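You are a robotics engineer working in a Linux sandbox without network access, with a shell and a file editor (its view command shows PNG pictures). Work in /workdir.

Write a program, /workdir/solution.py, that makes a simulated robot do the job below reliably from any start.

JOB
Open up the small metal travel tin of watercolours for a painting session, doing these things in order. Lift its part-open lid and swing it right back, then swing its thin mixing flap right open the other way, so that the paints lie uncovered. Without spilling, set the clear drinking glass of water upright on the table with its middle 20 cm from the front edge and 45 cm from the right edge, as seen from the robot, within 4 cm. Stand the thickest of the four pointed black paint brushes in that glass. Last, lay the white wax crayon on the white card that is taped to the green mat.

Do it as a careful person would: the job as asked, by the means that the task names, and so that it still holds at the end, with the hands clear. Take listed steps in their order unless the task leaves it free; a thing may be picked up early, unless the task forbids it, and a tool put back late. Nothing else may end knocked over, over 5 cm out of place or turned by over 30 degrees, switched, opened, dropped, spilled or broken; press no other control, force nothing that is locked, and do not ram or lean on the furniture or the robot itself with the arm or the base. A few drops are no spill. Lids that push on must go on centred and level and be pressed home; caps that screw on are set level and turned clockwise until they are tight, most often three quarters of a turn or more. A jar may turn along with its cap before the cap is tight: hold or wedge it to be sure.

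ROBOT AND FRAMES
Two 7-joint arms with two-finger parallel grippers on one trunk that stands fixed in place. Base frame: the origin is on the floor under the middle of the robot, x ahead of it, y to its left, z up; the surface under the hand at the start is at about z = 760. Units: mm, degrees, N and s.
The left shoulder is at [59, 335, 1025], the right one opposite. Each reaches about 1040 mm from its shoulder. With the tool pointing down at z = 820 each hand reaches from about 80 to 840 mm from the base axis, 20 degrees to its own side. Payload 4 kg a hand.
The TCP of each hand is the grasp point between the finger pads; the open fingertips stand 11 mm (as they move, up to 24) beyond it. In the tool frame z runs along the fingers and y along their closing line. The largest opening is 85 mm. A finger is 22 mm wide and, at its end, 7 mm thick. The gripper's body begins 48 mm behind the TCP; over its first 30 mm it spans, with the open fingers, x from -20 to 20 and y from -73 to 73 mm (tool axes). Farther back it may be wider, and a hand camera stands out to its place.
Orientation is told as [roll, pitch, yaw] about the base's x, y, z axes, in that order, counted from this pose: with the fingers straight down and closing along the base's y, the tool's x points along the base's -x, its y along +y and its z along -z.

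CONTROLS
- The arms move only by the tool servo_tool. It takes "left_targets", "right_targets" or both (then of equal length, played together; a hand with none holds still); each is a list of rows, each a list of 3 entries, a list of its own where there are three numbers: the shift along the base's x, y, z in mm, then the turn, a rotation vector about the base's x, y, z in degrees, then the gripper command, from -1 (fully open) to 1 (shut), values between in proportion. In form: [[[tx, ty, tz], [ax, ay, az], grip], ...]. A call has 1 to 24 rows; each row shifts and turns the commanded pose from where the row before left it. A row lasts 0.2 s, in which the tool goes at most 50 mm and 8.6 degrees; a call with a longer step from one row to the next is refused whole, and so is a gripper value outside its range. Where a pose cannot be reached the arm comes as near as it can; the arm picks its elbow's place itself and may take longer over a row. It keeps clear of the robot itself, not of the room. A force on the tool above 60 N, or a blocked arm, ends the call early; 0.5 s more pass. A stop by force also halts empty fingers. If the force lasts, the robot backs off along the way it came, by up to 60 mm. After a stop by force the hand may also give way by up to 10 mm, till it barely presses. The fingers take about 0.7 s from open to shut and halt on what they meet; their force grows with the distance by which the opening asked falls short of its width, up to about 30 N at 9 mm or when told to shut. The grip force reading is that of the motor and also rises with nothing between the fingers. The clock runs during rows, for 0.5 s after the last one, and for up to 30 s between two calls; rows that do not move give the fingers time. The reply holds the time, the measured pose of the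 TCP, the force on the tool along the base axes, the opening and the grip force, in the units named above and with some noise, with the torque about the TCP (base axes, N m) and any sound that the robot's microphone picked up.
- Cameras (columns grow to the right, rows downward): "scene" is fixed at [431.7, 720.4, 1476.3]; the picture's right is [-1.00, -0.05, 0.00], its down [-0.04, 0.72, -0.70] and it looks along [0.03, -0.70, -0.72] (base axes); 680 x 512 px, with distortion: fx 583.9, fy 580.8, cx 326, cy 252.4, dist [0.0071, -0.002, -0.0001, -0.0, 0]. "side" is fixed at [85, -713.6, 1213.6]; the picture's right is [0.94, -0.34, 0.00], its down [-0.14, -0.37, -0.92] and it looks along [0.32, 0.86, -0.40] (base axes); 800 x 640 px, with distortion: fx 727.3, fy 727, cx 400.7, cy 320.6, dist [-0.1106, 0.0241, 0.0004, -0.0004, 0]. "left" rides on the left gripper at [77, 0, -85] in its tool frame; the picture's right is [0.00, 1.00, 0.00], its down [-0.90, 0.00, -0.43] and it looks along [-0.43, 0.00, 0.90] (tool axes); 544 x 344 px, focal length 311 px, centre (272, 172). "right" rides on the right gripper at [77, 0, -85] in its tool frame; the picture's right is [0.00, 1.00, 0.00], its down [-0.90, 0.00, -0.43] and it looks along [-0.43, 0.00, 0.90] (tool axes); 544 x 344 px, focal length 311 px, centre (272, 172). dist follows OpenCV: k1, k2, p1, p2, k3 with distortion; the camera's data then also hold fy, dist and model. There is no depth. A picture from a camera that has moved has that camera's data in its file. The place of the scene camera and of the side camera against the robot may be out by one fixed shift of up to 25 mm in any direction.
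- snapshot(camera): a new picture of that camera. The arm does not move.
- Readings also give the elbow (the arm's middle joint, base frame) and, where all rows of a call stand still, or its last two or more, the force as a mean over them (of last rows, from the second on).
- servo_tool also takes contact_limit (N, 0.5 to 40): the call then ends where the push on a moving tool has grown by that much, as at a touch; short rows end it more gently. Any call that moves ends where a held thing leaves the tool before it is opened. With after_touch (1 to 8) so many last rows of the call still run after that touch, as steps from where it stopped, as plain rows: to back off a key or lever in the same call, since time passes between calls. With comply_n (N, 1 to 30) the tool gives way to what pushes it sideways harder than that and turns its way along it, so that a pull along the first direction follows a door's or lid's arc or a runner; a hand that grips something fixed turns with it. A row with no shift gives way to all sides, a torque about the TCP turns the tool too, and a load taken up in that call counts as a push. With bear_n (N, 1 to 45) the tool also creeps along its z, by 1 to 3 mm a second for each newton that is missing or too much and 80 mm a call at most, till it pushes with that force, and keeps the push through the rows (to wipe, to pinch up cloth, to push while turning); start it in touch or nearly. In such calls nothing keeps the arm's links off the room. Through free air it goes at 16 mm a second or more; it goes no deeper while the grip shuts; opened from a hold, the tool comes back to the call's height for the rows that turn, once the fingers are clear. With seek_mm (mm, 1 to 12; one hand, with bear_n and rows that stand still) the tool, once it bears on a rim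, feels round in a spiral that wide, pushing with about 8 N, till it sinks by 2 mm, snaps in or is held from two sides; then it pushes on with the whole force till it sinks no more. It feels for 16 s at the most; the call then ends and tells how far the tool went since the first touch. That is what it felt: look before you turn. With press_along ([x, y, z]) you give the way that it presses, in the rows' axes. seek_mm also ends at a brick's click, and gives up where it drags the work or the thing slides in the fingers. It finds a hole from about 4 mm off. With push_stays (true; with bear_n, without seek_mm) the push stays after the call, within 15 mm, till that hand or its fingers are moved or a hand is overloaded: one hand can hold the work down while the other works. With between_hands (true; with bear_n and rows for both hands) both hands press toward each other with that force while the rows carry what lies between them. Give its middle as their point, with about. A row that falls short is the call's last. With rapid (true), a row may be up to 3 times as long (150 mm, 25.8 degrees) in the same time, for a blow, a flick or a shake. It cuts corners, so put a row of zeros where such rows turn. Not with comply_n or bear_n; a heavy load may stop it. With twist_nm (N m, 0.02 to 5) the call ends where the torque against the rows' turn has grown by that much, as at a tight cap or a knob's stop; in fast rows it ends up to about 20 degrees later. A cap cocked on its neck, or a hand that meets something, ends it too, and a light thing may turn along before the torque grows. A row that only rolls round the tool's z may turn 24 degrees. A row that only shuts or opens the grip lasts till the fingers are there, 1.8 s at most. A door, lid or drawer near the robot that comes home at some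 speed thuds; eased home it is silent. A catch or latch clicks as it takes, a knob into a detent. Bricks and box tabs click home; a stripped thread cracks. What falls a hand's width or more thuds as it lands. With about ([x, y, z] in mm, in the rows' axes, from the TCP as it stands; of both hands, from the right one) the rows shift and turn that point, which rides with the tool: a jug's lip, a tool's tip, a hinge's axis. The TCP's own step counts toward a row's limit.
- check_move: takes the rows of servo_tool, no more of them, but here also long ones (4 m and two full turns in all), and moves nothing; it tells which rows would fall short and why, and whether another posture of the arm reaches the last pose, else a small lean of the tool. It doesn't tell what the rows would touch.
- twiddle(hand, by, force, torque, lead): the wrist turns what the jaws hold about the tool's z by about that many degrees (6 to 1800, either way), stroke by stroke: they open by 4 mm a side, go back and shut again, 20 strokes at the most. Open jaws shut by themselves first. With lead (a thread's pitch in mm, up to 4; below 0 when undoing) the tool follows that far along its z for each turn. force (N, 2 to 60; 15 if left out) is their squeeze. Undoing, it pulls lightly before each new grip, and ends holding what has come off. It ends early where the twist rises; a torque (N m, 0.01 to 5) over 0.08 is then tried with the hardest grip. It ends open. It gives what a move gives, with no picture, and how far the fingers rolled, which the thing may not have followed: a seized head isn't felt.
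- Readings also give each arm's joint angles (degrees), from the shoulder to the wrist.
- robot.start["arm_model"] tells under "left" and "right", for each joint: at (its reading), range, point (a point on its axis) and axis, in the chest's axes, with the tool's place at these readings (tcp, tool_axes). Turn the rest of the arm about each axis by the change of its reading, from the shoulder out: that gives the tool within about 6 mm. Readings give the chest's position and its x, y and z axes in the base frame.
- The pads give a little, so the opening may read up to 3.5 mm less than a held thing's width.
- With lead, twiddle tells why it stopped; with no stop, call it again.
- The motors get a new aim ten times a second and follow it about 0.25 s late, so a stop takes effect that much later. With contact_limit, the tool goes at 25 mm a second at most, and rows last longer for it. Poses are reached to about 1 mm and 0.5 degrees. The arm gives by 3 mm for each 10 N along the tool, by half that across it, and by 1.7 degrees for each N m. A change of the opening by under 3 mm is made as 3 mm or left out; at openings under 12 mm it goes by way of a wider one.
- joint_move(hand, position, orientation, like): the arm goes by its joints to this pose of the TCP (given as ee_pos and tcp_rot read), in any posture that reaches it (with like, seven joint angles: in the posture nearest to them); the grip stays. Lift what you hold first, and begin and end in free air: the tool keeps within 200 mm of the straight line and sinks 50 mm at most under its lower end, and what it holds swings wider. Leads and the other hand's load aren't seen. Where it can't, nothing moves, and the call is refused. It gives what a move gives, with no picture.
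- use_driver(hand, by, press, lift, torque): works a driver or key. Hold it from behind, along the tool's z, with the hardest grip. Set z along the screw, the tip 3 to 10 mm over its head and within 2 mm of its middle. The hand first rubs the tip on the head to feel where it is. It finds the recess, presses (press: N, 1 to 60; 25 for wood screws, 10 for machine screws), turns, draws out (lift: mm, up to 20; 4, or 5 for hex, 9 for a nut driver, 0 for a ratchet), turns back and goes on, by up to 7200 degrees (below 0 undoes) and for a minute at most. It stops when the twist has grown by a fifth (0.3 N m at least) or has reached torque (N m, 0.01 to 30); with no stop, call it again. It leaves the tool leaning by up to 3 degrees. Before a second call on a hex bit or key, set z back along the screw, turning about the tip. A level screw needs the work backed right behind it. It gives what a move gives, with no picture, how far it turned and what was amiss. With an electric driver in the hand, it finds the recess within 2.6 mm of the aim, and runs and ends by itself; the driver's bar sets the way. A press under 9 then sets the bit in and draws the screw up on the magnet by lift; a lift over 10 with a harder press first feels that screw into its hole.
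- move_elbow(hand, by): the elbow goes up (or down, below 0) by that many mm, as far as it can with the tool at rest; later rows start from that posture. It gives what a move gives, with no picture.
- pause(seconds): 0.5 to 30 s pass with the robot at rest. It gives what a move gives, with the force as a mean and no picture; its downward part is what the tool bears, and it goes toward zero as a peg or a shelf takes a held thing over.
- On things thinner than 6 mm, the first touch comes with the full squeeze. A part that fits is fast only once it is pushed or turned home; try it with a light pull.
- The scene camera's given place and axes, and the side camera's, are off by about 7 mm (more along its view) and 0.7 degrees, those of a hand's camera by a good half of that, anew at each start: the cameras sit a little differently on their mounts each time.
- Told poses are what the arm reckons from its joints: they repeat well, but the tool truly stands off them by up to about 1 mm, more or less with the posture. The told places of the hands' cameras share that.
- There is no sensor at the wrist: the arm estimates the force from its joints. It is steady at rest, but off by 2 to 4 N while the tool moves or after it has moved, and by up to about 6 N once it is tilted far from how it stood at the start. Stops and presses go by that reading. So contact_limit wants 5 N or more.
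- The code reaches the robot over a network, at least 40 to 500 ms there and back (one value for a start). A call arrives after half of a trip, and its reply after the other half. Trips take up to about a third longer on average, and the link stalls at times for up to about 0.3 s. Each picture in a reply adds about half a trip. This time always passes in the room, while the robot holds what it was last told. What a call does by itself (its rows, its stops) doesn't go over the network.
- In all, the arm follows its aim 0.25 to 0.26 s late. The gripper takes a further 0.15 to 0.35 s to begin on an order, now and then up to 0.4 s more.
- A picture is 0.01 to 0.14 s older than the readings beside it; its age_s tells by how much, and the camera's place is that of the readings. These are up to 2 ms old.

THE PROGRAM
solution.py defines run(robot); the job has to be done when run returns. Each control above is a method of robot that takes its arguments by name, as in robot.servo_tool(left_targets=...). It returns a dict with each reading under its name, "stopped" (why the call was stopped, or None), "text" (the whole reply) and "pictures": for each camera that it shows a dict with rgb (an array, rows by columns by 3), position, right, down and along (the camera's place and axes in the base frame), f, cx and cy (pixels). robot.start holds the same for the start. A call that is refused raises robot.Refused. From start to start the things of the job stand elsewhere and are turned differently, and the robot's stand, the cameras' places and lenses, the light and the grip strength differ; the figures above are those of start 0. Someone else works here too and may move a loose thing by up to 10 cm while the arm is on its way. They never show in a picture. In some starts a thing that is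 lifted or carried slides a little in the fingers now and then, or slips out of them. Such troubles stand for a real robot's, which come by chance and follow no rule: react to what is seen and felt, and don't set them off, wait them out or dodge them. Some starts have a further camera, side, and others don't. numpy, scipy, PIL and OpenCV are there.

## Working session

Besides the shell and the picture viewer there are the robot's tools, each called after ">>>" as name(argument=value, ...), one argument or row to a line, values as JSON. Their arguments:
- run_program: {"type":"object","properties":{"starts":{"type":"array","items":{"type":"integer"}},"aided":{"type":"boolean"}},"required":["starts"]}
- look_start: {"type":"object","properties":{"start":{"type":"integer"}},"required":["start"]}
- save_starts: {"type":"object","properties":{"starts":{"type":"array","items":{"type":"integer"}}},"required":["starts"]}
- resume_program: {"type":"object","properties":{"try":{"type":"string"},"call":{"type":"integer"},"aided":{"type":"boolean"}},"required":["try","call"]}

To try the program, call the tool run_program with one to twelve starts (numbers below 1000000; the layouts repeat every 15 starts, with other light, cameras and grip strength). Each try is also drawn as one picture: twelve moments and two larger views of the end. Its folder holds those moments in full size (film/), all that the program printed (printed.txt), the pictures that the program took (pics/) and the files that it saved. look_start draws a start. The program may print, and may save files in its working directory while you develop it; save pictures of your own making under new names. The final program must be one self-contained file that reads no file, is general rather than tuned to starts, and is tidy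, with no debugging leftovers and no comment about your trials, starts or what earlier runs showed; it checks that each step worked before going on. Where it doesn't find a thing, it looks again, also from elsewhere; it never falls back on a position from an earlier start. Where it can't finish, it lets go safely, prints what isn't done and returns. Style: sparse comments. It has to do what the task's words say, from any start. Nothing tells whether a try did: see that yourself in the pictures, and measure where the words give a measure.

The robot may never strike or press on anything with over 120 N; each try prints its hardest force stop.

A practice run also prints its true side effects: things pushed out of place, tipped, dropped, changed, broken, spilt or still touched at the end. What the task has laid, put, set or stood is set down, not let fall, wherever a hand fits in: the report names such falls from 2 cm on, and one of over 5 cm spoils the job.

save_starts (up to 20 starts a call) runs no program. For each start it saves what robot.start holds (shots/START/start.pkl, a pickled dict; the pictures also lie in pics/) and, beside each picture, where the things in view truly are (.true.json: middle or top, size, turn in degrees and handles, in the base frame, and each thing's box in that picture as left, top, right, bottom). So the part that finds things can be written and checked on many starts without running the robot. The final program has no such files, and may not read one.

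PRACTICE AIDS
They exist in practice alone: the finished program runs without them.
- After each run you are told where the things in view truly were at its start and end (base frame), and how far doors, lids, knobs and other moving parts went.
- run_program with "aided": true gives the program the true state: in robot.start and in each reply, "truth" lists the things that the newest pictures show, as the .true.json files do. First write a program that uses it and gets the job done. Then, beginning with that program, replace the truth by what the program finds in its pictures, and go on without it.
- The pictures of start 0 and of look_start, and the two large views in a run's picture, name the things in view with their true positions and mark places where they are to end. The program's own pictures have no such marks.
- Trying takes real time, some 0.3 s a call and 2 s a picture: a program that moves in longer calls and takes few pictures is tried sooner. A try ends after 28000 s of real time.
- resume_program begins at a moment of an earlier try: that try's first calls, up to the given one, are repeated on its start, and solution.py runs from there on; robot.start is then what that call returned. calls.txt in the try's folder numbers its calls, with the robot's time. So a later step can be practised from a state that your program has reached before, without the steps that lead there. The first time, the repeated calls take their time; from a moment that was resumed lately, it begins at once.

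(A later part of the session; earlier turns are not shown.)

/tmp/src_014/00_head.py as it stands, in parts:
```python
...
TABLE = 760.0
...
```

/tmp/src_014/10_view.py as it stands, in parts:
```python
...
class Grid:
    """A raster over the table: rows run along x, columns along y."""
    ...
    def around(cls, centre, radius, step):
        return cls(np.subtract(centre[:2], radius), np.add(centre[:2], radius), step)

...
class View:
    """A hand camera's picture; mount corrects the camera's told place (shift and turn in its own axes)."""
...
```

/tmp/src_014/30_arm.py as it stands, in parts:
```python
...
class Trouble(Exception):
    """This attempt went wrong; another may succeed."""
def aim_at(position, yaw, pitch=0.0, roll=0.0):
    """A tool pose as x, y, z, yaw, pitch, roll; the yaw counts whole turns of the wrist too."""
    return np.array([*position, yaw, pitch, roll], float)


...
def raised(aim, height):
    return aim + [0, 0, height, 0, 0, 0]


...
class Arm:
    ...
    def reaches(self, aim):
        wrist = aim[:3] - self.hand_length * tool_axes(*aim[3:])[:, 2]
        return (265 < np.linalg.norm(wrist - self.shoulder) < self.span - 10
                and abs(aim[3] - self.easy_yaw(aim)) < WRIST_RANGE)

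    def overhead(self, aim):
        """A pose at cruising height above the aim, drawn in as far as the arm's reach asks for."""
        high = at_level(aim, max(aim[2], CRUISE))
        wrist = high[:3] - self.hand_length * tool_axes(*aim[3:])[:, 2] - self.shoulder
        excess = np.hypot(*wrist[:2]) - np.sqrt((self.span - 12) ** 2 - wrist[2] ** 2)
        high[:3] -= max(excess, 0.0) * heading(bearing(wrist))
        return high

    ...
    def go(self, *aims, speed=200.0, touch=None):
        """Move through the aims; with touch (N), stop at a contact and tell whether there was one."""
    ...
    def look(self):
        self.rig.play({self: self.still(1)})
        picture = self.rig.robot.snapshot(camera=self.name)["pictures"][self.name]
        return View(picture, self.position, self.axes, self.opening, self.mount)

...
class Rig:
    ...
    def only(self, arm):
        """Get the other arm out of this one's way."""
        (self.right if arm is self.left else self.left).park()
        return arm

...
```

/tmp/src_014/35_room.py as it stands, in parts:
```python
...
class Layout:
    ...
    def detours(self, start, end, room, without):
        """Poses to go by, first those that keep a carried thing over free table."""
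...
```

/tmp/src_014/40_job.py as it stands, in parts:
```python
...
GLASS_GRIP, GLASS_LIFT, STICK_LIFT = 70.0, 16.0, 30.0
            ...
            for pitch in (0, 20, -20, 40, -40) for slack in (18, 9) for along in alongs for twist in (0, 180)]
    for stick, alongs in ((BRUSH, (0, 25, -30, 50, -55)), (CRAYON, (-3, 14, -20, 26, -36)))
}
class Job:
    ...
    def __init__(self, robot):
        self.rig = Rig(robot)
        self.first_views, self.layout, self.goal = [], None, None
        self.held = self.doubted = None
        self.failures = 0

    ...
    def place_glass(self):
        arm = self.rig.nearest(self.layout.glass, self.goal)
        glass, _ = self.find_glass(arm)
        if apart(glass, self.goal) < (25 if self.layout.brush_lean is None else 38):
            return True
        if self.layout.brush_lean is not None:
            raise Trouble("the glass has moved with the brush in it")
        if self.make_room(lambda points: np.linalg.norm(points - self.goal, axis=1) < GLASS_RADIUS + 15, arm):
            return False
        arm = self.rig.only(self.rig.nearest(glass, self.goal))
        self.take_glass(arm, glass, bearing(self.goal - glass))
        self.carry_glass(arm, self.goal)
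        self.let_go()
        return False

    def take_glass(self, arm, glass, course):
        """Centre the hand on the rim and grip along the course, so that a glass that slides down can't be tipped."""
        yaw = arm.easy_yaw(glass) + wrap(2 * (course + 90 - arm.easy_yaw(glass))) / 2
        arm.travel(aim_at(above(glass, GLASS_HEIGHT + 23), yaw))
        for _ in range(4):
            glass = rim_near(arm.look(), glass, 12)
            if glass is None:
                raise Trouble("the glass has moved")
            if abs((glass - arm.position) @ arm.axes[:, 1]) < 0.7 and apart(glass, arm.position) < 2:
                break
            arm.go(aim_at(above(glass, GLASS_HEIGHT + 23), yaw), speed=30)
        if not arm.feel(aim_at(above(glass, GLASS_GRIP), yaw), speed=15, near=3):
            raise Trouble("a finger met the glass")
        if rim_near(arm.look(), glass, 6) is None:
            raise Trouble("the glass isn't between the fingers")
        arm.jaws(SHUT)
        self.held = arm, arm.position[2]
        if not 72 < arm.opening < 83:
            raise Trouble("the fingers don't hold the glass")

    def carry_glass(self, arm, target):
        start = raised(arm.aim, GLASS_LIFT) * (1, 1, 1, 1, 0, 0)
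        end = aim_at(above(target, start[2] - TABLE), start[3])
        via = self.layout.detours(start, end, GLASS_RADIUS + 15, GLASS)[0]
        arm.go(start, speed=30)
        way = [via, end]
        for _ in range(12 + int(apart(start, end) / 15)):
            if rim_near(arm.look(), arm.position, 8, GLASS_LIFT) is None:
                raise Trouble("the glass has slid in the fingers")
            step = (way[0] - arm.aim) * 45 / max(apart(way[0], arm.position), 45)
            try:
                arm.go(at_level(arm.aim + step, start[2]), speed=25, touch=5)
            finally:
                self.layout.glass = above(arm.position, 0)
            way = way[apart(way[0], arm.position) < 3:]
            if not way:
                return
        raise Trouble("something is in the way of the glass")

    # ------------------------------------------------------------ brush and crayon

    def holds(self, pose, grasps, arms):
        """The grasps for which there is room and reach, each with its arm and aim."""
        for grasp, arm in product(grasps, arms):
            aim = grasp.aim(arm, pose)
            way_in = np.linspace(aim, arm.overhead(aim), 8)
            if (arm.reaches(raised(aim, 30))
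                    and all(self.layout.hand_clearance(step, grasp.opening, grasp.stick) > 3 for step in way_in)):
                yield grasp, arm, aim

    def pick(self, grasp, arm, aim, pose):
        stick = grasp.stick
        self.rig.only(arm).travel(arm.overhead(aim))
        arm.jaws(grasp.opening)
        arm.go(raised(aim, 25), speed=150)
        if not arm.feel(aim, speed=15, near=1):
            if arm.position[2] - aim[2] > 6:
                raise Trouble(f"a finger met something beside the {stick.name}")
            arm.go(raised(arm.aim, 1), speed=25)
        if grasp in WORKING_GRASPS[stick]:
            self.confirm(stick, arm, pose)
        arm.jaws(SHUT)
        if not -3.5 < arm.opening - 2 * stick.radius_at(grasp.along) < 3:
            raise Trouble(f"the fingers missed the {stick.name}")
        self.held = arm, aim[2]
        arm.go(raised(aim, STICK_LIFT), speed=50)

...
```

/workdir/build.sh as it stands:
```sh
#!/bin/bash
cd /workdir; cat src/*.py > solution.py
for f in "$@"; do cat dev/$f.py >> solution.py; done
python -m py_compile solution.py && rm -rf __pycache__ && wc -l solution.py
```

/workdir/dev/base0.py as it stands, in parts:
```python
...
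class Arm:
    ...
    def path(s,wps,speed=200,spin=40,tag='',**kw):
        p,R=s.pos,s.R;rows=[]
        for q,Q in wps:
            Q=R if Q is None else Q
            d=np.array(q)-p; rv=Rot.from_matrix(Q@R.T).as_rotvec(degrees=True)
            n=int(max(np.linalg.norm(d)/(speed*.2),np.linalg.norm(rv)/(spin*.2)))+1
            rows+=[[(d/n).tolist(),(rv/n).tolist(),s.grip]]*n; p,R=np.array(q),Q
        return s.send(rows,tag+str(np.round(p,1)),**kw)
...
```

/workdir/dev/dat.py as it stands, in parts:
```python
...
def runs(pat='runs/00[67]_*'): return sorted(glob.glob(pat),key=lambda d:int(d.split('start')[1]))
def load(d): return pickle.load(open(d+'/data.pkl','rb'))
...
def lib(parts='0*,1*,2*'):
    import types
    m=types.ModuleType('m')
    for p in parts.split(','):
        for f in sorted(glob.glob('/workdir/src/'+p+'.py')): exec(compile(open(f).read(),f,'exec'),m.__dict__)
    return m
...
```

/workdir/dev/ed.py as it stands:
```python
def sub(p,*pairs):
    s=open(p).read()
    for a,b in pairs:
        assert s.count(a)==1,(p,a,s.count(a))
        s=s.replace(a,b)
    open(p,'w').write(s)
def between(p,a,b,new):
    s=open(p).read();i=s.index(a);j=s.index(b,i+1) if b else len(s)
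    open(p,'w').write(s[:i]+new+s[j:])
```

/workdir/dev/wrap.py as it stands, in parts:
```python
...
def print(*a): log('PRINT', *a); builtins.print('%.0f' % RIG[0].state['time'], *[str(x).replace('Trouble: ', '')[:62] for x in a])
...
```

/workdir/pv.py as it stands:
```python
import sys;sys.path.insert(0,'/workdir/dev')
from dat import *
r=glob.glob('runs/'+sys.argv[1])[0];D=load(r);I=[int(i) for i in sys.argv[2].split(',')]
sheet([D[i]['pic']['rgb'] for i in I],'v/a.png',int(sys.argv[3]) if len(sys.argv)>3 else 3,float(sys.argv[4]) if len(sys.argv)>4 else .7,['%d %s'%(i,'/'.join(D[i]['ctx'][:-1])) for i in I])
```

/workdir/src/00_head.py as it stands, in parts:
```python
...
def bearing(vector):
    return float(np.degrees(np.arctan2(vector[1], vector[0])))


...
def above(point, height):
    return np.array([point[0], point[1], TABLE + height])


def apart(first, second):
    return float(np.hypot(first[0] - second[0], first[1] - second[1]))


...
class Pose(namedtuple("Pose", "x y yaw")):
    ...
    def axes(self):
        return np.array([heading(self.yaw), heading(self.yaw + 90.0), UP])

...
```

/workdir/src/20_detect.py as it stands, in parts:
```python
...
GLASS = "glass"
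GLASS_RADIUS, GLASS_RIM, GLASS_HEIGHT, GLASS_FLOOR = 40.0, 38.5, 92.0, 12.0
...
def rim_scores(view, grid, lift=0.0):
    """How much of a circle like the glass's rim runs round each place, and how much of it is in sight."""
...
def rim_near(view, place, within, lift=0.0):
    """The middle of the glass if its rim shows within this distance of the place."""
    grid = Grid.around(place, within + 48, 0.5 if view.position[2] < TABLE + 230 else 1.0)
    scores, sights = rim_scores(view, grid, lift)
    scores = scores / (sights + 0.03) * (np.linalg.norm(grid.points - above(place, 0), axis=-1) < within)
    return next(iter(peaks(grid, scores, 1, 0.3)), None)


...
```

```bash
cd /workdir && python pv.py 014_start60 49,51,52,55,62,68 3 .65; cat > dev/t_x.py <<'E'
import sys;sys.path.insert(0,'dev')
from dat import *
m=lib();D=load('runs/014_start60')
for i in (49,50,51,52,53,55,62,68):
    d=D[i];v=m.View(d['pic'],*d['args']);P=d['args'][0];g=m.Grid.around(P,60,.5);o=[]
    for lift in (-4,0,4,8,12,16,20):
        s,w=m.rim_scores(v,g,lift);s=s/(w+.03)*(np.linalg.norm(g.points-m.above(P,0),axis=-1)<14)
        k=np.unravel_index(s.argmax(),s.shape);o.append('%d: %.2f %s'%(lift,s.max(),((g.points[k]-P)@d['args'][1])[:2].round(0)))
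    print(i,*o,sep=' | ')
E
python dev/t_x.py
```

```text
49 | -4: 0.54 [-2.  1.] | 0: 0.59 [0. 0.] | 4: 0.61 [2. 1.] | 8: 0.60 [4. 1.] | 12: 0.57 [6. 0.] | 16: 0.56 [9. 1.] | 20: 0.51 [11.  1.]
50 | -4: 0.40 [-9.  0.] | 0: 0.43 [-7. -0.] | 4: 0.46 [-5.  1.] | 8: 0.51 [-3.  0.] | 12: 0.58 [-1.  0.] | 16: 0.61 [1. 0.] | 20: 0.62 [4. 0.]
51 | -4: 0.41 [-10.   2.] | 0: 0.43 [-8.  0.] | 4: 0.46 [-5. -1.] | 8: 0.49 [-3.  0.] | 12: 0.56 [-1.  1.] | 16: 0.60 [1. 0.] | 20: 0.61 [3. 0.]
52 | -4: 0.37 [-1.  2.] | 0: 0.56 [0. 0.] | 4: 0.67 [ 3. -0.] | 8: 0.52 [5. 3.] | 12: 0.49 [6. 1.] | 16: 0.54 [ 8. -1.] | 20: 0.54 [10. -1.]
53 | -4: 0.39 [-1.  3.] | 0: 0.58 [0. 1.] | 4: 0.67 [3. 1.] | 8: 0.56 [4. 4.] | 12: 0.53 [6. 1.] | 16: 0.54 [ 8. -1.] | 20: 0.53 [10.  0.]
55 | -4: 0.38 [-1.  0.] | 0: 0.57 [0. 0.] | 4: 0.68 [ 3. -0.] | 8: 0.58 [5. 3.] | 12: 0.52 [6. 0.] | 16: 0.52 [ 8. -1.] | 20: 0.51 [10.  0.]
62 | -4: 0.38 [-1.  2.] | 0: 0.56 [0. 1.] | 4: 0.65 [3. 1.] | 8: 0.56 [5. 3.] | 12: 0.55 [6. 0.] | 16: 0.53 [7. 1.] | 20: 0.50 [9. 0.]
68 | -4: 0.41 [-2.  2.] | 0: 0.58 [0. 0.] | 4: 0.64 [2. 0.] | 8: 0.54 [5. 3.] | 12: 0.50 [ 6. -0.] | 16: 0.50 [ 7. -0.] | 20: 0.48 [ 9. -0.]
```

View /workdir/v/a.png

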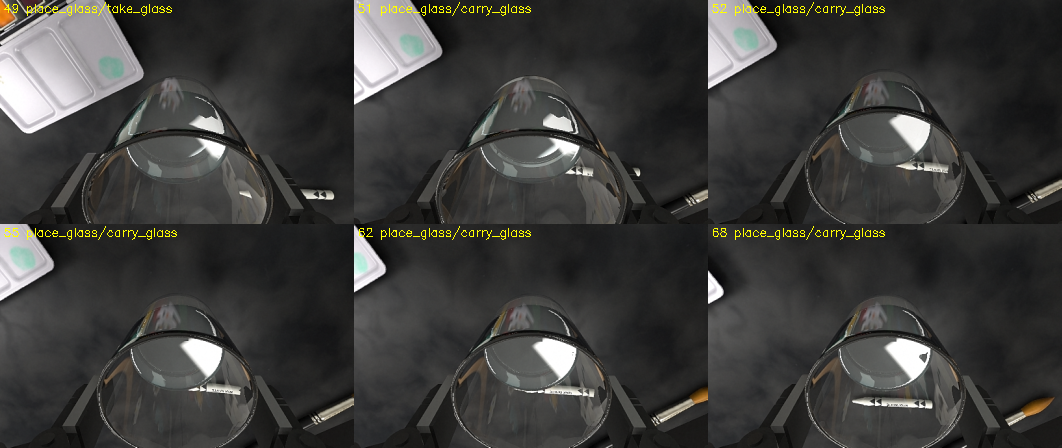

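```bash
cd /workdir && python - <<'E'
import sys;sys.path.insert(0,'dev')
from ed import *
p='src/40_job.py'
sub(p,
('''        self.take_glass(arm, glass, bearing(self.goal - glass))
        self.carry_glass(arm, self.goal)
''','''        seat = self.take_glass(arm, glass, bearing(self.goal - glass))
        self.carry_glass(arm, seat, self.goal)
'''),
('''        if rim_near(arm.look(), glass, 6) is None:
            raise Trouble("the glass isn't between the fingers")
''','''        glass = rim_near(arm.look(), glass, 6)
        if glass is None:
            raise Trouble("the glass isn't between the fingers")
'''),
('''            raise Trouble("the fingers don't hold the glass")
''','''            raise Trouble("the fingers don't hold the glass")
        return (glass - arm.position) @ arm.axes[:, 0]
'''),
('''        self.first_views, self.layout, self.goal = [], None, None
        self.held = self.doubted = None
''','''        self.first_views, self.tried = [], []
        self.layout = self.goal = self.held = self.doubted = None
'''),
('''        """The grasps for which there is room and reach, each with its arm and aim."""
        for grasp, arm in product(grasps, arms):
            aim = grasp.aim(arm, pose)
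            way_in = np.linspace(aim, arm.overhead(aim), 8)
            if (arm.reaches(raised(aim, 30))
''','''        """The grasps for which there is room and reach and that haven't failed twice, each with its arm and aim."""
        tried = [grasp for grasp, place in self.tried if apart(place, pose) < 4]
        for grasp, arm in product(grasps, arms):
            aim = grasp.aim(arm, pose)
            way_in = np.linspace(aim, arm.overhead(aim), 8)
            if (tried.count(grasp) < 2 and arm.reaches(raised(aim, 30))
'''),
('''        stick = grasp.stick
        self.rig.only(arm).travel''','''        stick = grasp.stick
        self.tried.append((grasp, pose))
        self.rig.only(arm).travel'''),
('(-3, 14, -20, 26, -36)','(-3, 12, -20, 20, -34)'),
)
between(p,'    def carry_glass(self','    # ------------------------------------------------------------ brush and crayon','''    def carry_glass(self, arm, seat, target):
        """Carry it slowly just above the table; if it slides down, its rim seems to leave its seat in the hand."""
        start = raised(arm.aim, GLASS_LIFT) * (1, 1, 1, 1, 0, 0)
        end = aim_at(above(target, start[2] - TABLE), start[3])
        via = self.layout.detours(start, end, GLASS_RADIUS + 15, GLASS)[0]
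        arm.go(start, speed=30)
        way = [aim for leg in ((start, via), (via, end)) for aim in np.linspace(*leg, 2 + int(apart(*leg) / 45))[1:]]
        touches = 0
        while way:
            rim = rim_near(arm.look(), arm.position, 14, GLASS_LIFT)
            if rim is None or abs((rim - arm.position) @ arm.axes[:, 0] - seat) > 4.5:
                raise Trouble("the glass has slid in the fingers")
            try:
                touches = touches + 1 if arm.go(way[0], speed=25, touch=5) else 0
            finally:
                self.layout.glass = above(arm.position, 0)
            if touches > 2:
                raise Trouble("something is in the way of the glass")
            if not touches:
                way.pop(0)

''')
E
grep -h -A1 "rim_near.* 8 1[0-9].0)" runs/013_*/log.txt | head -5; cat > dev/t_x.py <<'E'
import sys;sys.path.insert(0,'dev')
from dat import *
m=lib()
for r in runs('runs/014_*'):
    D=load(r);o=[]
    for i,d in enumerate(D):
        c=d['ctx']
        if 'carry_glass' in c or ('take_glass' in c and d['args'][0][2]<850):
            v=m.View(d['pic'],*d['args']);P,A=d['args'][:2];t='take_glass' in c
            q=m.rim_near(v,P,6 if t else 14,0 if t else 16)
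            o.append(('| ' if t else '')+('None' if q is None else '%.1f'%((q-P)@A[:,0])))
    print(r[-2:],*o)
E
python dev/t_x.py
```

```text
60 | 0.2 -1.6 -1.6 0.1 -1.1 -0.6 -0.4 -0.8 -0.1 -0.1 | 0.1 1.3 1.0 8.0 8.0 7.9 7.9 7.5 7.3 7.5 7.5 7.3 7.4 7.4 7.8 8.3 8.1 8.0 8.5 7.2
62 | 0.4 1.2 1.7 1.3 0.8
66 | 1.1 1.7 1.7 1.4 1.3
67 | 0.2 0.9 1.1 0.5 0.1 | 0.8 1.1 0.9 0.9 1.2 0.8 1.1 1.0
70 | 0.7 1.9 0.3 1.4 1.3 0.6 | 1.2 2.1 1.6 1.6 1.3 1.6 1.6 1.6 3.1 3.2 2.1 4.6
71 | 1.0 1.3 0.2 0.0 0.8 0.4 | 0.1 -0.3 -0.3 0.3 -0.3 -0.4 -0.1
```

```bash
cd /workdir && cat > dev/scen.py <<'E'
SCEN = {
 0: [('d', 'b', 3, .6, (0, 0, 0)), ('d', 'c', 2, .45, (0, 0, 0))],
 2: [('d', 'b', 4, .5, (0, 0, 0)), ('d', 'c', 2, .7, (0, 0, 0))],
 6: [('d', 'b', 4, 1., (0, 0, 0)), ('d', 'c', 2, .9, (0, -55, 0))],
 7: [('d', 'b', 4, .8, (0, 0, 0)), ('d', 'c', 2, .6, (0, 130, 0))],
 10: [('c', 260, 1060, 20)],
 11: [('c', 150, 1000, 60), ('d', 'b', 3, 1., (0, 0, 0))],
}
E
python dev/t_fake.py 1 40 | tail -3; ./build.sh wrap stress scen
```

```text
1455 solution.pyTraceback (most recent call last):
  File "/workdir/dev/t_fake.py", line 62, in <module>
    init,out,notes,acts=trial(*B[k%len(B)])
                        ~~~~~^^^^^^^^^^^^^^
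  File "/workdir/dev/t_fake.py", line 58, in trial
    out=[];m.print=lambda s:out.append(s);j.run()
                                          ~~~~~^^
  File "/workdir/src/40_job.py", line 465, in run
    while to_do and self.complete(to_do[0][1]):
                    ~~~~~~~~~~~~~^^^^^^^^^^^^^
  File "/workdir/src/40_job.py", line 451, in complete
    if step():
       ~~~~^^
  File "/workdir/src/40_job.py", line 194, in place_glass
    self.carry_glass(arm, seat, self.goal)
    ~~~~~~~~~~~~~~~~^^^^^^^^^^^^^^^^^^^^^^
  File "/workdir/src/40_job.py", line 230, in carry_glass
    if rim is None or abs((rim - arm.position) @ arm.axes[:, 0] - seat) > 4.5:
                          ~~~~~~~~~~~~~~~~~~~~~~~~~~~~~~~~~~~~~~^~~~~~
TypeError: unsupported operand type(s) for -: 'float' and 'NoneType'
```

>>> run_program(
  starts=[60,62,66,67,70,71],
  aided=true,
)

```text
start 60: the program ran to its end; ended at 498 s after 309 calls; force stops 0; side effects: none; picture: runs/015_start60/film.png
truly, at the start (base frame, mm): watercolour tin lid middle [711.0, 61.0, 809.0], turned to 70.0 degrees (shut 0.0, open 180.0); mixing flap middle [649.0, 73.0, 804.0], turned to 85.0 degrees (shut 0.0, open 180.0); brush glass middle [381.0, -238.0, 806.0], turned 127.0 degrees; front of the craft table top [405.0, 250.0, 760.0], turned -90.0 degrees; thick paint brush middle [304.0, -29.0, 766.0], turned -87.0 degrees; brush glass top [381.0, -238.0, 772.0], turned 127.0 degrees; white wax crayon middle [472.0, 290.0, 764.0], turned -120.0 degrees; watercolour card middle [747.0, 296.0, 764.0], turned -76.0 degrees; roll of paper tape middle [595.0, -260.0, 766.0], turned -90.0 degrees; colour swatch card middle [380.0, -350.0, 760.0], turned -90.0 degrees; heat tool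 switch middle [719.0, -353.0, 815.0], slid to 0.0 (shut 0.0, open 12.0); craft heat tool middle [700.0, -350.0, 786.0], turned 170.0 degrees; brown paint pan middle [655.0, 23.0, 766.0], turned -101.0 degrees; dark indigo paint pan middle [658.0, 39.0, 766.0], turned -101.0 degrees; dark green paint pan middle [690.0, 18.0, 766.0], turned -101.0 degrees; bottom-edge tape strip middle [679.0, 280.0, 764.0], turned -76.0 degrees
truly, at the end (base frame, mm): watercolour tin lid middle [749.0, 54.0, 764.0], turned to 180.0 degrees (shut 0.0, open 180.0); mixing flap middle [618.0, 79.0, 771.0], turned to 180.0 degrees (shut 0.0, open 180.0); brush glass middle [471.0, -51.0, 806.0], turned 127.0 degrees; front of the craft table top [405.0, 250.0, 760.0], turned -90.0 degrees; thick paint brush middle [456.0, -84.0, 862.0], turned 63.0 degrees; brush glass top [471.0, -51.0, 772.0], turned 127.0 degrees; white wax crayon middle [745.0, 296.0, 768.0], turned -76.0 degrees; watercolour card middle [748.0, 296.0, 764.0], turned -76.0 degrees; colour swatch card middle [380.0, -350.0, 760.0], turned -90.0 degrees; roll of paper tape middle [595.0, -260.0, 766.0], turned -90.0 degrees; fine paint brush middle [672.0, 474.0, 763.0], turned 4.0 degrees
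truly, parts that move: watercolour tin lid turns from 0 (shut) to 180 (open) degrees: 70 at the start, 70 to 180 on the way, 180 at the end; mixing flap turns from 0 (shut) to 180 (open) degrees: 85 at the start, 85 to 180 on the way, 180 at the end; heat tool switch slides from 0 (shut) to 12 (open) mm: 0 at the start, 0 to 0 on the way, 0 at the end; pan clip slides from 0 (shut) to 1 (open) mm: -0.1 at the start, -0.1 to -0.1 on the way, -0.1 at the end
68 setup done [('d', 'b', 3, 0.6, (0, 0, 0)), ('d', 'c', 2, 0.45, (0, 0, 0))
269 TEST DROP
398 stopped in row 7 (left hand): the held thing left the tool; th
498 All done.

start 62: the program ran to its end; ended at 442 s after 284 calls; force stops 0; side effects: none; picture: runs/015_start62/film.png
truly, at the start (base frame, mm): watercolour tin lid middle [711.0, 11.0, 809.0], turned to 70.0 degrees (shut 0.0, open 180.0); mixing flap middle [649.0, 23.0, 804.0], turned to 85.0 degrees (shut 0.0, open 180.0); brush glass middle [481.0, -194.0, 806.0], turned -167.0 degrees; front of the craft table top [405.0, 200.0, 760.0], turned -90.0 degrees; thick paint brush middle [445.0, 244.0, 766.0], turned -8.0 degrees; brush glass top [481.0, -194.0, 772.0], turned -167.0 degrees; white wax crayon middle [459.0, 39.0, 764.0], turned -144.0 degrees; watercolour card middle [747.0, 246.0, 764.0], turned -76.0 degrees; roll of paper tape middle [595.0, -310.0, 766.0], turned -90.0 degrees; bottom-edge tape strip middle [679.0, 230.0, 764.0], turned -76.0 degrees; brown paint pan middle [655.0, -27.0, 766.0], turned -101.0 degrees; dark indigo paint pan middle [658.0, -11.0, 766.0], turned -101.0 degrees; dark green paint pan middle [690.0, -32.0, 766.0], turned -101.0 degrees; pink paint pan middle [661.0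, 5.0, 766.0], turned -101.0 degrees; red paint pan middle [693.0, -12.0, 766.0], turned -101.0 degrees; crimson paint pan middle [673.0, 67.0, 766.0], turned -101.0 degrees
truly, at the end (base frame, mm): watercolour tin lid middle [749.0, 3.0, 764.0], turned to 180.0 degrees (shut 0.0, open 180.0); mixing flap middle [618.0, 29.0, 771.0], turned to 180.0 degrees (shut 0.0, open 180.0); brush glass middle [472.0, -99.0, 806.0], turned -167.0 degrees; front of the craft table top [405.0, 200.0, 760.0], turned -90.0 degrees; thick paint brush middle [455.0, -132.0, 862.0], turned 61.0 degrees; brush glass top [472.0, -99.0, 772.0], turned -167.0 degrees; white wax crayon middle [748.0, 243.0, 768.0], turned -77.0 degrees; watercolour card middle [747.0, 246.0, 764.0], turned -76.0 degrees; colour swatch card middle [380.0, -400.0, 760.0], turned -90.0 degrees; roll of paper tape middle [595.0, -310.0, 766.0], turned -90.0 degrees; fine paint brush middle [672.0, 423.0, 763.0], turned 4.0 degrees; heat tool switch middle [719.0, -403.0, 815.0], slid to 0.0 (shut 0.0, open 12.0)
truly, parts that move: watercolour tin lid turns from 0 (shut) to 180 (open) degrees: 70 at the start, 70 to 180 on the way, 180 at the end; mixing flap turns from 0 (shut) to 180 (open) degrees: 85 at the start, 85 to 180 on the way, 180 at the end; heat tool switch slides from 0 (shut) to 12 (open) mm: 0 at the start, 0 to 0 on the way, 0 at the end; pan clip slides from 0 (shut) to 1 (open) mm: -0.1 at the start, -0.1 to -0.1 on the way, -0.1 at the end
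58 setup done [('d', 'b', 4, 0.5, (0, 0, 0)), ('d', 'c', 2, 0.7, (0, 0, 0))]
233 stopped in row 6 (left hand): the held thing left the tool; th
337 TEST DROP
442 All done.

start 66: the program ran to its end; ended at 387 s after 259 calls; force stops 0; side effects: none; picture: runs/015_start66/film.png
truly, at the start (base frame, mm): watercolour tin lid middle [661.0, 11.0, 809.0], turned to 70.0 degrees (shut 0.0, open 180.0); mixing flap middle [599.0, 23.0, 804.0], turned to 85.0 degrees (shut 0.0, open 180.0); brush glass middle [374.0, -257.0, 806.0], turned -16.0 degrees; front of the craft table top [355.0, 200.0, 760.0], turned -90.0 degrees; thick paint brush middle [324.0, 50.0, 766.0], turned -51.0 degrees; brush glass top [374.0, -257.0, 772.0], turned -16.0 degrees; white wax crayon middle [381.0, 369.0, 764.0], turned 0.0 degrees; watercolour card middle [697.0, 246.0, 764.0], turned -76.0 degrees; roll of paper tape middle [545.0, -310.0, 766.0], turned -90.0 degrees; bottom-edge tape strip middle [629.0, 230.0, 764.0], turned -76.0 degrees; heat tool switch middle [669.0, -403.0, 815.0], slid to 0.0 (shut 0.0, open 12.0); craft heat tool middle [650.0, -400.0, 786.0], turned 170.0 degrees; left-edge tape strip middle [686.0, 299.0, 764.0], turned -167.0 degrees; large craft mat middle [693.0, 237.0, 761.0], turned -88.0 degrees; small craft mat middle [699.0, 246.0, 762.0], turned -76.0 degrees; crimson paint pan middle [623.0, 67.0, 766.0], turned -101.0 degrees
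truly, at the end (base frame, mm): watercolour tin lid middle [699.0, 3.0, 764.0], turned to 180.0 degrees (shut 0.0, open 180.0); mixing flap middle [568.0, 29.0, 771.0], turned to 180.0 degrees (shut 0.0, open 180.0); brush glass middle [421.0, -98.0, 806.0], turned -16.0 degrees; front of the craft table top [355.0, 200.0, 760.0], turned -90.0 degrees; thick paint brush middle [402.0, -129.0, 862.0], turned 58.0 degrees; brush glass top [421.0, -98.0, 772.0], turned -16.0 degrees; white wax crayon middle [697.0, 243.0, 768.0], turned -77.0 degrees; watercolour card middle [694.0, 245.0, 764.0], turned -76.0 degrees; colour swatch card middle [330.0, -400.0, 760.0], turned -90.0 degrees; roll of paper tape middle [545.0, -310.0, 766.0], turned -90.0 degrees; heat tool switch middle [669.0, -403.0, 815.0], slid to 0.0 (shut 0.0, open 12.0); fine paint brush middle [622.0, 423.0, 763.0], turned 4.0 degrees; craft heat tool middle [650.0, -400.0, 786.0], turned 170.0 degrees; thin paint brush middle [642.0, 415.0, 764.0], turned 7.0 degrees; medium paint brush middle [651.0, 434.0, 765.0], turned 0.0 degrees; practice card middle [610.0, 590.0, 760.0], turned -86.0 degrees
truly, parts that move: watercolour tin lid turns from 0 (shut) to 180 (open) degrees: 70 at the start, 70 to 180 on the way, 180 at the end; mixing flap turns from 0 (shut) to 180 (open) degrees: 85 at the start, 85 to 180 on the way, 180 at the end; heat tool switch slides from 0 (shut) to 12 (open) mm: 0 at the start, 0 to 0 on the way, 0 at the end; pan clip slides from 0 (shut) to 1 (open) mm: -0.1 at the start, -0.1 to -0.1 on the way, -0.1 at the end
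67 setup done [('d', 'b', 4, 1.0, (0, 0, 0)), ('d', 'c', 2, 0.9, (0, -55, 0)
247 TEST DROP
293 TEST DROP
386 All done.

start 67: the program ran to its end; ended at 514 s after 286 calls; force stops 0; side effects: none; picture: runs/015_start67/film.png
truly, at the start (base frame, mm): watercolour tin lid middle [711.0, 11.0, 809.0], turned to 70.0 degrees (shut 0.0, open 180.0); mixing flap middle [649.0, 23.0, 804.0], turned to 85.0 degrees (shut 0.0, open 180.0); brush glass middle [387.0, -134.0, 806.0], turned -159.0 degrees; front of the craft table top [405.0, 200.0, 760.0], turned -90.0 degrees; thick paint brush middle [459.0, 194.0, 766.0], turned -125.0 degrees; brush glass top [387.0, -134.0, 772.0], turned -159.0 degrees; white wax crayon middle [507.0, 328.0, 764.0], turned 171.0 degrees; watercolour card middle [747.0, 246.0, 764.0], turned -76.0 degrees; roll of paper tape middle [595.0, -310.0, 766.0], turned -90.0 degrees; bottom-edge tape strip middle [679.0, 230.0, 764.0], turned -76.0 degrees; brown paint pan middle [655.0, -27.0, 766.0], turned -101.0 degrees; dark indigo paint pan middle [658.0, -11.0, 766.0], turned -101.0 degrees; dark green paint pan middle [690.0, -32.0, 766.0], turned -101.0 degrees; pink paint pan middle [661.0, 5.0, 766.0], turned -101.0 degrees; red paint pan middle [693.0, -12.0, 766.0], turned -101.0 degrees; crimson paint pan middle [673.0, 67.0, 766.0], turned -101.0 degrees
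truly, at the end (base frame, mm): watercolour tin lid middle [749.0, 3.0, 764.0], turned to 180.0 degrees (shut 0.0, open 180.0); mixing flap middle [618.0, 29.0, 771.0], turned to 180.0 degrees (shut 0.0, open 180.0); brush glass middle [471.0, -101.0, 806.0], turned -159.0 degrees; front of the craft table top [405.0, 200.0, 760.0], turned -90.0 degrees; thick paint brush middle [454.0, -133.0, 862.0], turned 60.0 degrees; brush glass top [471.0, -101.0, 772.0], turned -159.0 degrees; white wax crayon middle [748.0, 241.0, 768.0], turned 103.0 degrees; watercolour card middle [750.0, 248.0, 764.0], turned -77.0 degrees; colour swatch card middle [380.0, -400.0, 760.0], turned -90.0 degrees; roll of paper tape middle [595.0, -310.0, 766.0], turned -90.0 degrees; fine paint brush middle [672.0, 423.0, 763.0], turned 4.0 degrees; heat tool switch middle [719.0, -403.0, 815.0], slid to 0.0 (shut 0.0, open 12.0)
truly, parts that move: watercolour tin lid turns from 0 (shut) to 180 (open) degrees: 70 at the start, 70 to 180 on the way, 180 at the end; mixing flap turns from 0 (shut) to 180 (open) degrees: 85 at the start, 85 to 180 on the way, 180 at the end; heat tool switch slides from 0 (shut) to 12 (open) mm: 0 at the start, 0 to 0 on the way, 0 at the end; pan clip slides from 0 (shut) to 1 (open) mm: -0.1 at the start, -0.1 to -0.1 on the way, -0.1 at the end
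62 setup done [('d', 'b', 4, 0.8, (0, 0, 0)), ('d', 'c', 2, 0.6, (0, 130, 0)
288 TEST DROP
407 TEST DROP
513 All done.

start 70: the program ran to its end; ended at 483 s after 304 calls; force stops 0; side effects: none; picture: runs/015_start70/film.png
truly, at the start (base frame, mm): watercolour tin lid middle [661.0, -39.0, 809.0], turned to 70.0 degrees (shut 0.0, open 180.0); mixing flap middle [599.0, -27.0, 804.0], turned to 85.0 degrees (shut 0.0, open 180.0); brush glass middle [456.0, -475.0, 806.0], turned -70.0 degrees; front of the craft table top [355.0, 150.0, 760.0], turned -90.0 degrees; thick paint brush middle [440.0, 139.0, 766.0], turned -5.0 degrees; brush glass top [456.0, -475.0, 772.0], turned -70.0 degrees; white wax crayon middle [291.0, 155.0, 764.0], turned 80.0 degrees; watercolour card middle [697.0, 196.0, 764.0], turned -76.0 degrees; roll of paper tape middle [545.0, -360.0, 766.0], turned -90.0 degrees; bottom-edge tape strip middle [629.0, 180.0, 764.0], turned -76.0 degrees; crimson paint pan middle [623.0, 17.0, 766.0], turned -101.0 degrees; brown paint pan middle [605.0, -77.0, 766.0], turned -101.0 degrees; dark violet paint pan middle [619.0, -4.0, 766.0], turned -101.0 degrees; large craft mat middle [693.0, 187.0, 761.0], turned -88.0 degrees; small craft mat middle [699.0, 196.0, 762.0], turned -76.0 degrees; right-edge tape strip middle [711.0, 143.0, 764.0], turned -166.0 degrees
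truly, at the end (base frame, mm): watercolour tin lid middle [699.0, -47.0, 764.0], turned to 180.0 degrees (shut 0.0, open 180.0); mixing flap middle [568.0, -21.0, 771.0], turned to 180.0 degrees (shut 0.0, open 180.0); brush glass middle [423.0, -148.0, 806.0], turned -70.0 degrees; front of the craft table top [355.0, 150.0, 760.0], turned -90.0 degrees; thick paint brush middle [402.0, -179.0, 862.0], turned 54.0 degrees; brush glass top [423.0, -148.0, 772.0], turned -70.0 degrees; white wax crayon middle [696.0, 193.0, 768.0], turned 103.0 degrees; watercolour card middle [697.0, 196.0, 764.0], turned -76.0 degrees; colour swatch card middle [330.0, -450.0, 760.0], turned -90.0 degrees; roll of paper tape middle [545.0, -360.0, 766.0], turned -90.0 degrees; heat tool switch middle [669.0, -453.0, 815.0], slid to 0.0 (shut 0.0, open 12.0); fine paint brush middle [622.0, 373.0, 763.0], turned 4.0 degrees; practice card middle [610.0, 540.0, 760.0], turned -86.0 degrees; craft heat tool middle [650.0, -450.0, 786.0], turned 170.0 degrees; thin paint brush middle [642.0, 365.0, 764.0], turned 7.0 degrees; medium paint brush middle [651.0, 384.0, 765.0], turned 0.0 degrees
truly, parts that move: watercolour tin lid turns from 0 (shut) to 180 (open) degrees: 70 at the start, 70 to 180 on the way, 180 at the end; mixing flap turns from 0 (shut) to 180 (open) degrees: 85 at the start, 85 to 180 on the way, 180 at the end; heat tool switch slides from 0 (shut) to 12 (open) mm: 0 at the start, 0 to 0 on the way, 0 at the end; pan clip slides from 0 (shut) to 1 (open) mm: -0.1 at the start, -0.1 to -0.1 on the way, -0.1 at the end
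54 the fingers missed the crayon
89 the left arm fell short
175 setup done [('c', 260, 1060, 20)]
482 All done.

start 71: the program ran to its end; ended at 478 s after 266 calls; force stops 0; side effects: none; picture: runs/015_start71/film.png
truly, at the start (base frame, mm): watercolour tin lid middle [711.0, -39.0, 809.0], turned to 70.0 degrees (shut 0.0, open 180.0); mixing flap middle [649.0, -27.0, 804.0], turned to 85.0 degrees (shut 0.0, open 180.0); brush glass middle [429.0, -176.0, 806.0], turned -16.0 degrees; front of the craft table top [405.0, 150.0, 760.0], turned -90.0 degrees; thick paint brush middle [474.0, 101.0, 766.0], turned -90.0 degrees; brush glass top [429.0, -176.0, 772.0], turned -16.0 degrees; white wax crayon middle [454.0, 286.0, 764.0], turned -159.0 degrees; watercolour card middle [747.0, 196.0, 764.0], turned -76.0 degrees; brown paint pan middle [655.0, -77.0, 766.0], turned -101.0 degrees; dark indigo paint pan middle [658.0, -61.0, 766.0], turned -101.0 degrees; pink paint pan middle [661.0, -45.0, 766.0], turned -101.0 degrees; dark green paint pan middle [690.0, -82.0, 766.0], turned -101.0 degrees; roll of paper tape middle [595.0, -360.0, 766.0], turned -90.0 degrees; red paint pan middle [693.0, -62.0, 766.0], turned -101.0 degrees; orange pan of yellow paint middle [665.0, -23.0, 766.0], turned -101.0 degrees; watercolour tin middle [681.0, -33.0, 766.0], turned -101.0 degrees
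truly, at the end (base frame, mm): watercolour tin lid middle [749.0, -47.0, 764.0], turned to 180.0 degrees (shut 0.0, open 180.0); mixing flap middle [618.0, -21.0, 771.0], turned to 180.0 degrees (shut 0.0, open 180.0); brush glass middle [472.0, -145.0, 806.0], turned -16.0 degrees; front of the craft table top [405.0, 150.0, 760.0], turned -90.0 degrees; thick paint brush middle [453.0, -177.0, 862.0], turned 58.0 degrees; white wax crayon middle [746.0, 195.0, 768.0], turned 104.0 degrees; watercolour card middle [747.0, 196.0, 764.0], turned -76.0 degrees; colour swatch card middle [380.0, -450.0, 760.0], turned -90.0 degrees; roll of paper tape middle [595.0, -360.0, 766.0], turned -90.0 degrees; heat tool switch middle [719.0, -453.0, 815.0], slid to 0.0 (shut 0.0, open 12.0)
truly, parts that move: watercolour tin lid turns from 0 (shut) to 180 (open) degrees: 70 at the start, 70 to 180 on the way, 180 at the end; mixing flap turns from 0 (shut) to 180 (open) degrees: 85 at the start, 85 to 180 on the way, 180 at the end; heat tool switch slides from 0 (shut) to 12 (open) mm: 0 at the start, 0 to 0 on the way, 0 at the end; pan clip slides from 0 (shut) to 1 (open) mm: -0.1 at the start, -0.1 to -0.1 on the way, -0.1 at the end
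90 setup done [('c', 150, 1000, 60), ('d', 'b', 3, 1.0, (0, 0, 0))]
304 TEST DROP
478 All done.
```

```bash
cd /workdir && awk '$1>=70 && $1<=100' runs/015_start70/log.txt | sed 's/  */ /g; s/\[ /[/g' | cut -c1-175 | head -30; grep -n "take_glass\|carry_glass\|rim_near" dev/t_fake.py
```

```text
 70.1 pic 10
 70.1 refine crayon (0.81 (235.4 243.9 79.6))
 70.1 < seek = (235.4 243.9 79.6)
 70.1 < find = (235.4 243.9 79.6)
 70.1 < can_go (left [285.7 221.5 1027.4 153. 2.1 0.1] [272.6 224.2 1023.1 179.7 6.6 0.1] [259.5 227. 1018.7 206.3 11. 0.1] [246.4 229.7 1014.4 233. 15.5 0. ] [233.3 232.5 101
 70.1 > pick (. (crayon -3 180 20 26.4) left [233.3 232.5 788.3 259.6 20. 0. ] (235.4 243.9 79.6))
 74.8 left 18 [233.4 233.1 1009.6 259.5 19.9 -0.2] F [0.5 0.4 0. ] w 85.3 q [-33 -11 -71 119 6 73 -118] 
 76.4 left 1 [233.4 232.9 1009.8 259.4 19.9 -0.1] F [0.5 0.4 -0.2] w 26.5 q [-33 -11 -71 119 6 73 -118] 
 78.5 left 7 [233. 233.1 812.8 259.6 20.2 -0.2] F [0.1 1.6 1.3] w 26.5 q [-91 -34 -124 139 -19 30 -97] 
 80.9 left 9 [232.5 231.4 788.5 259.6 19.8 0.3] F [0. 0.5 0.5] w 26.5 q [-96 -37 -130 141 -25 24 -94] 
 82.1 left 1 [232.5 231.4 788.7 259.6 19.7 0.3] F [-0.1 0.7 1. ] w 8.3 q [-96 -37 -130 141 -25 24 -94] 
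 83.3 left 3 [234. 233. 818.2 259.7 20.2 0.2] F [-0.5 1.6 -0.5] w 8.3 q [-90 -33 -123 139 -17 30 -99] 
 83.3 < pick = None
 83.3 > lay (. (crayon -3 180 20 26.4) left [470.1 458. 788.3 200. 20. 0. ] (481.0 462.0 20))
 83.3 > low_way (. crayon left ([470.1 458. 814.3 200. 20. 0. ]))
 83.3 < low_way = ([380.7 220.9 817. 241.8 20.1 0.1] [470.1 458. 814.3 200. 20. 0. ])
 83.3 > carry (. crayon left ([380.7 220.9 817. 241.8 20.1 0.1] [470.1 458. 814.3 200. 20. 0. ]))
 88.6 left 21 [449.6 404. 815.9 209.6 20.2 -0.3] F [0.2 1.2 0.2] w 8.3 q [-176 -27 -164 132 2 2 -22] 
 88.6 ! carry Trouble('the left arm fell short')
 88.6 ! lay Trouble('the left arm fell short')
 88.6 PRINT Trouble: the left arm fell short
 88.6 > make_safe (.)
 88.6 > let_go (.)
 92.2 left 12 [449.4 403.9 789. 209.1 20. -0.4] F [1.3 0.8 2.1] w 8.3 q [-158 -36 -139 133 -99 15 77] stopped in row 12 (left hand): the force on the tool changed by as much a
 93.5 left 1 [449.4 403.9 788.9 209.1 19.9 -0.4] F [1. 0.8 1.7] w 28.3 q [-158 -36 -139 133 -99 15 77] 
 94.9 left 4 [449.5 403.3 823.8 209.1 19.9 -0.4] F [1.1 2.7 -0.1] w 28.3 q [-152 -32 -131 131 -73 18 51] 
 97.1 left 8 [449.1 403.3 1010.2 209.1 20. -0.3] F [1. 2.2 -0.1] w 28.3 q [-115 -25 -83 113 -31 52 14] 
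 97.1 < let_go = None
 98.3 left 1 [449.2 403.3 1010.1 209.1 20. -0.3] F [0.8 2. 0. ] w 38.5 q [-115 -25 -83 113 -31 52 14] 
 99.1 left 1 [449.2 403.4 1010.1 209.1 20. -0.3] F [0.8 1.9 0.2] w 38.5 q [-115 -25 -83 113 -31 52 14] 
50:    m.leaf_angle=lambda v,t,l:ang[l];m.TIN.rows=lambda *a:[1,1];m.rim_near=lambda v,p,*a:m.above(p,0)
56:    hook('take_glass',lambda *a:W.update(t=m.GLASS,w=79))
```

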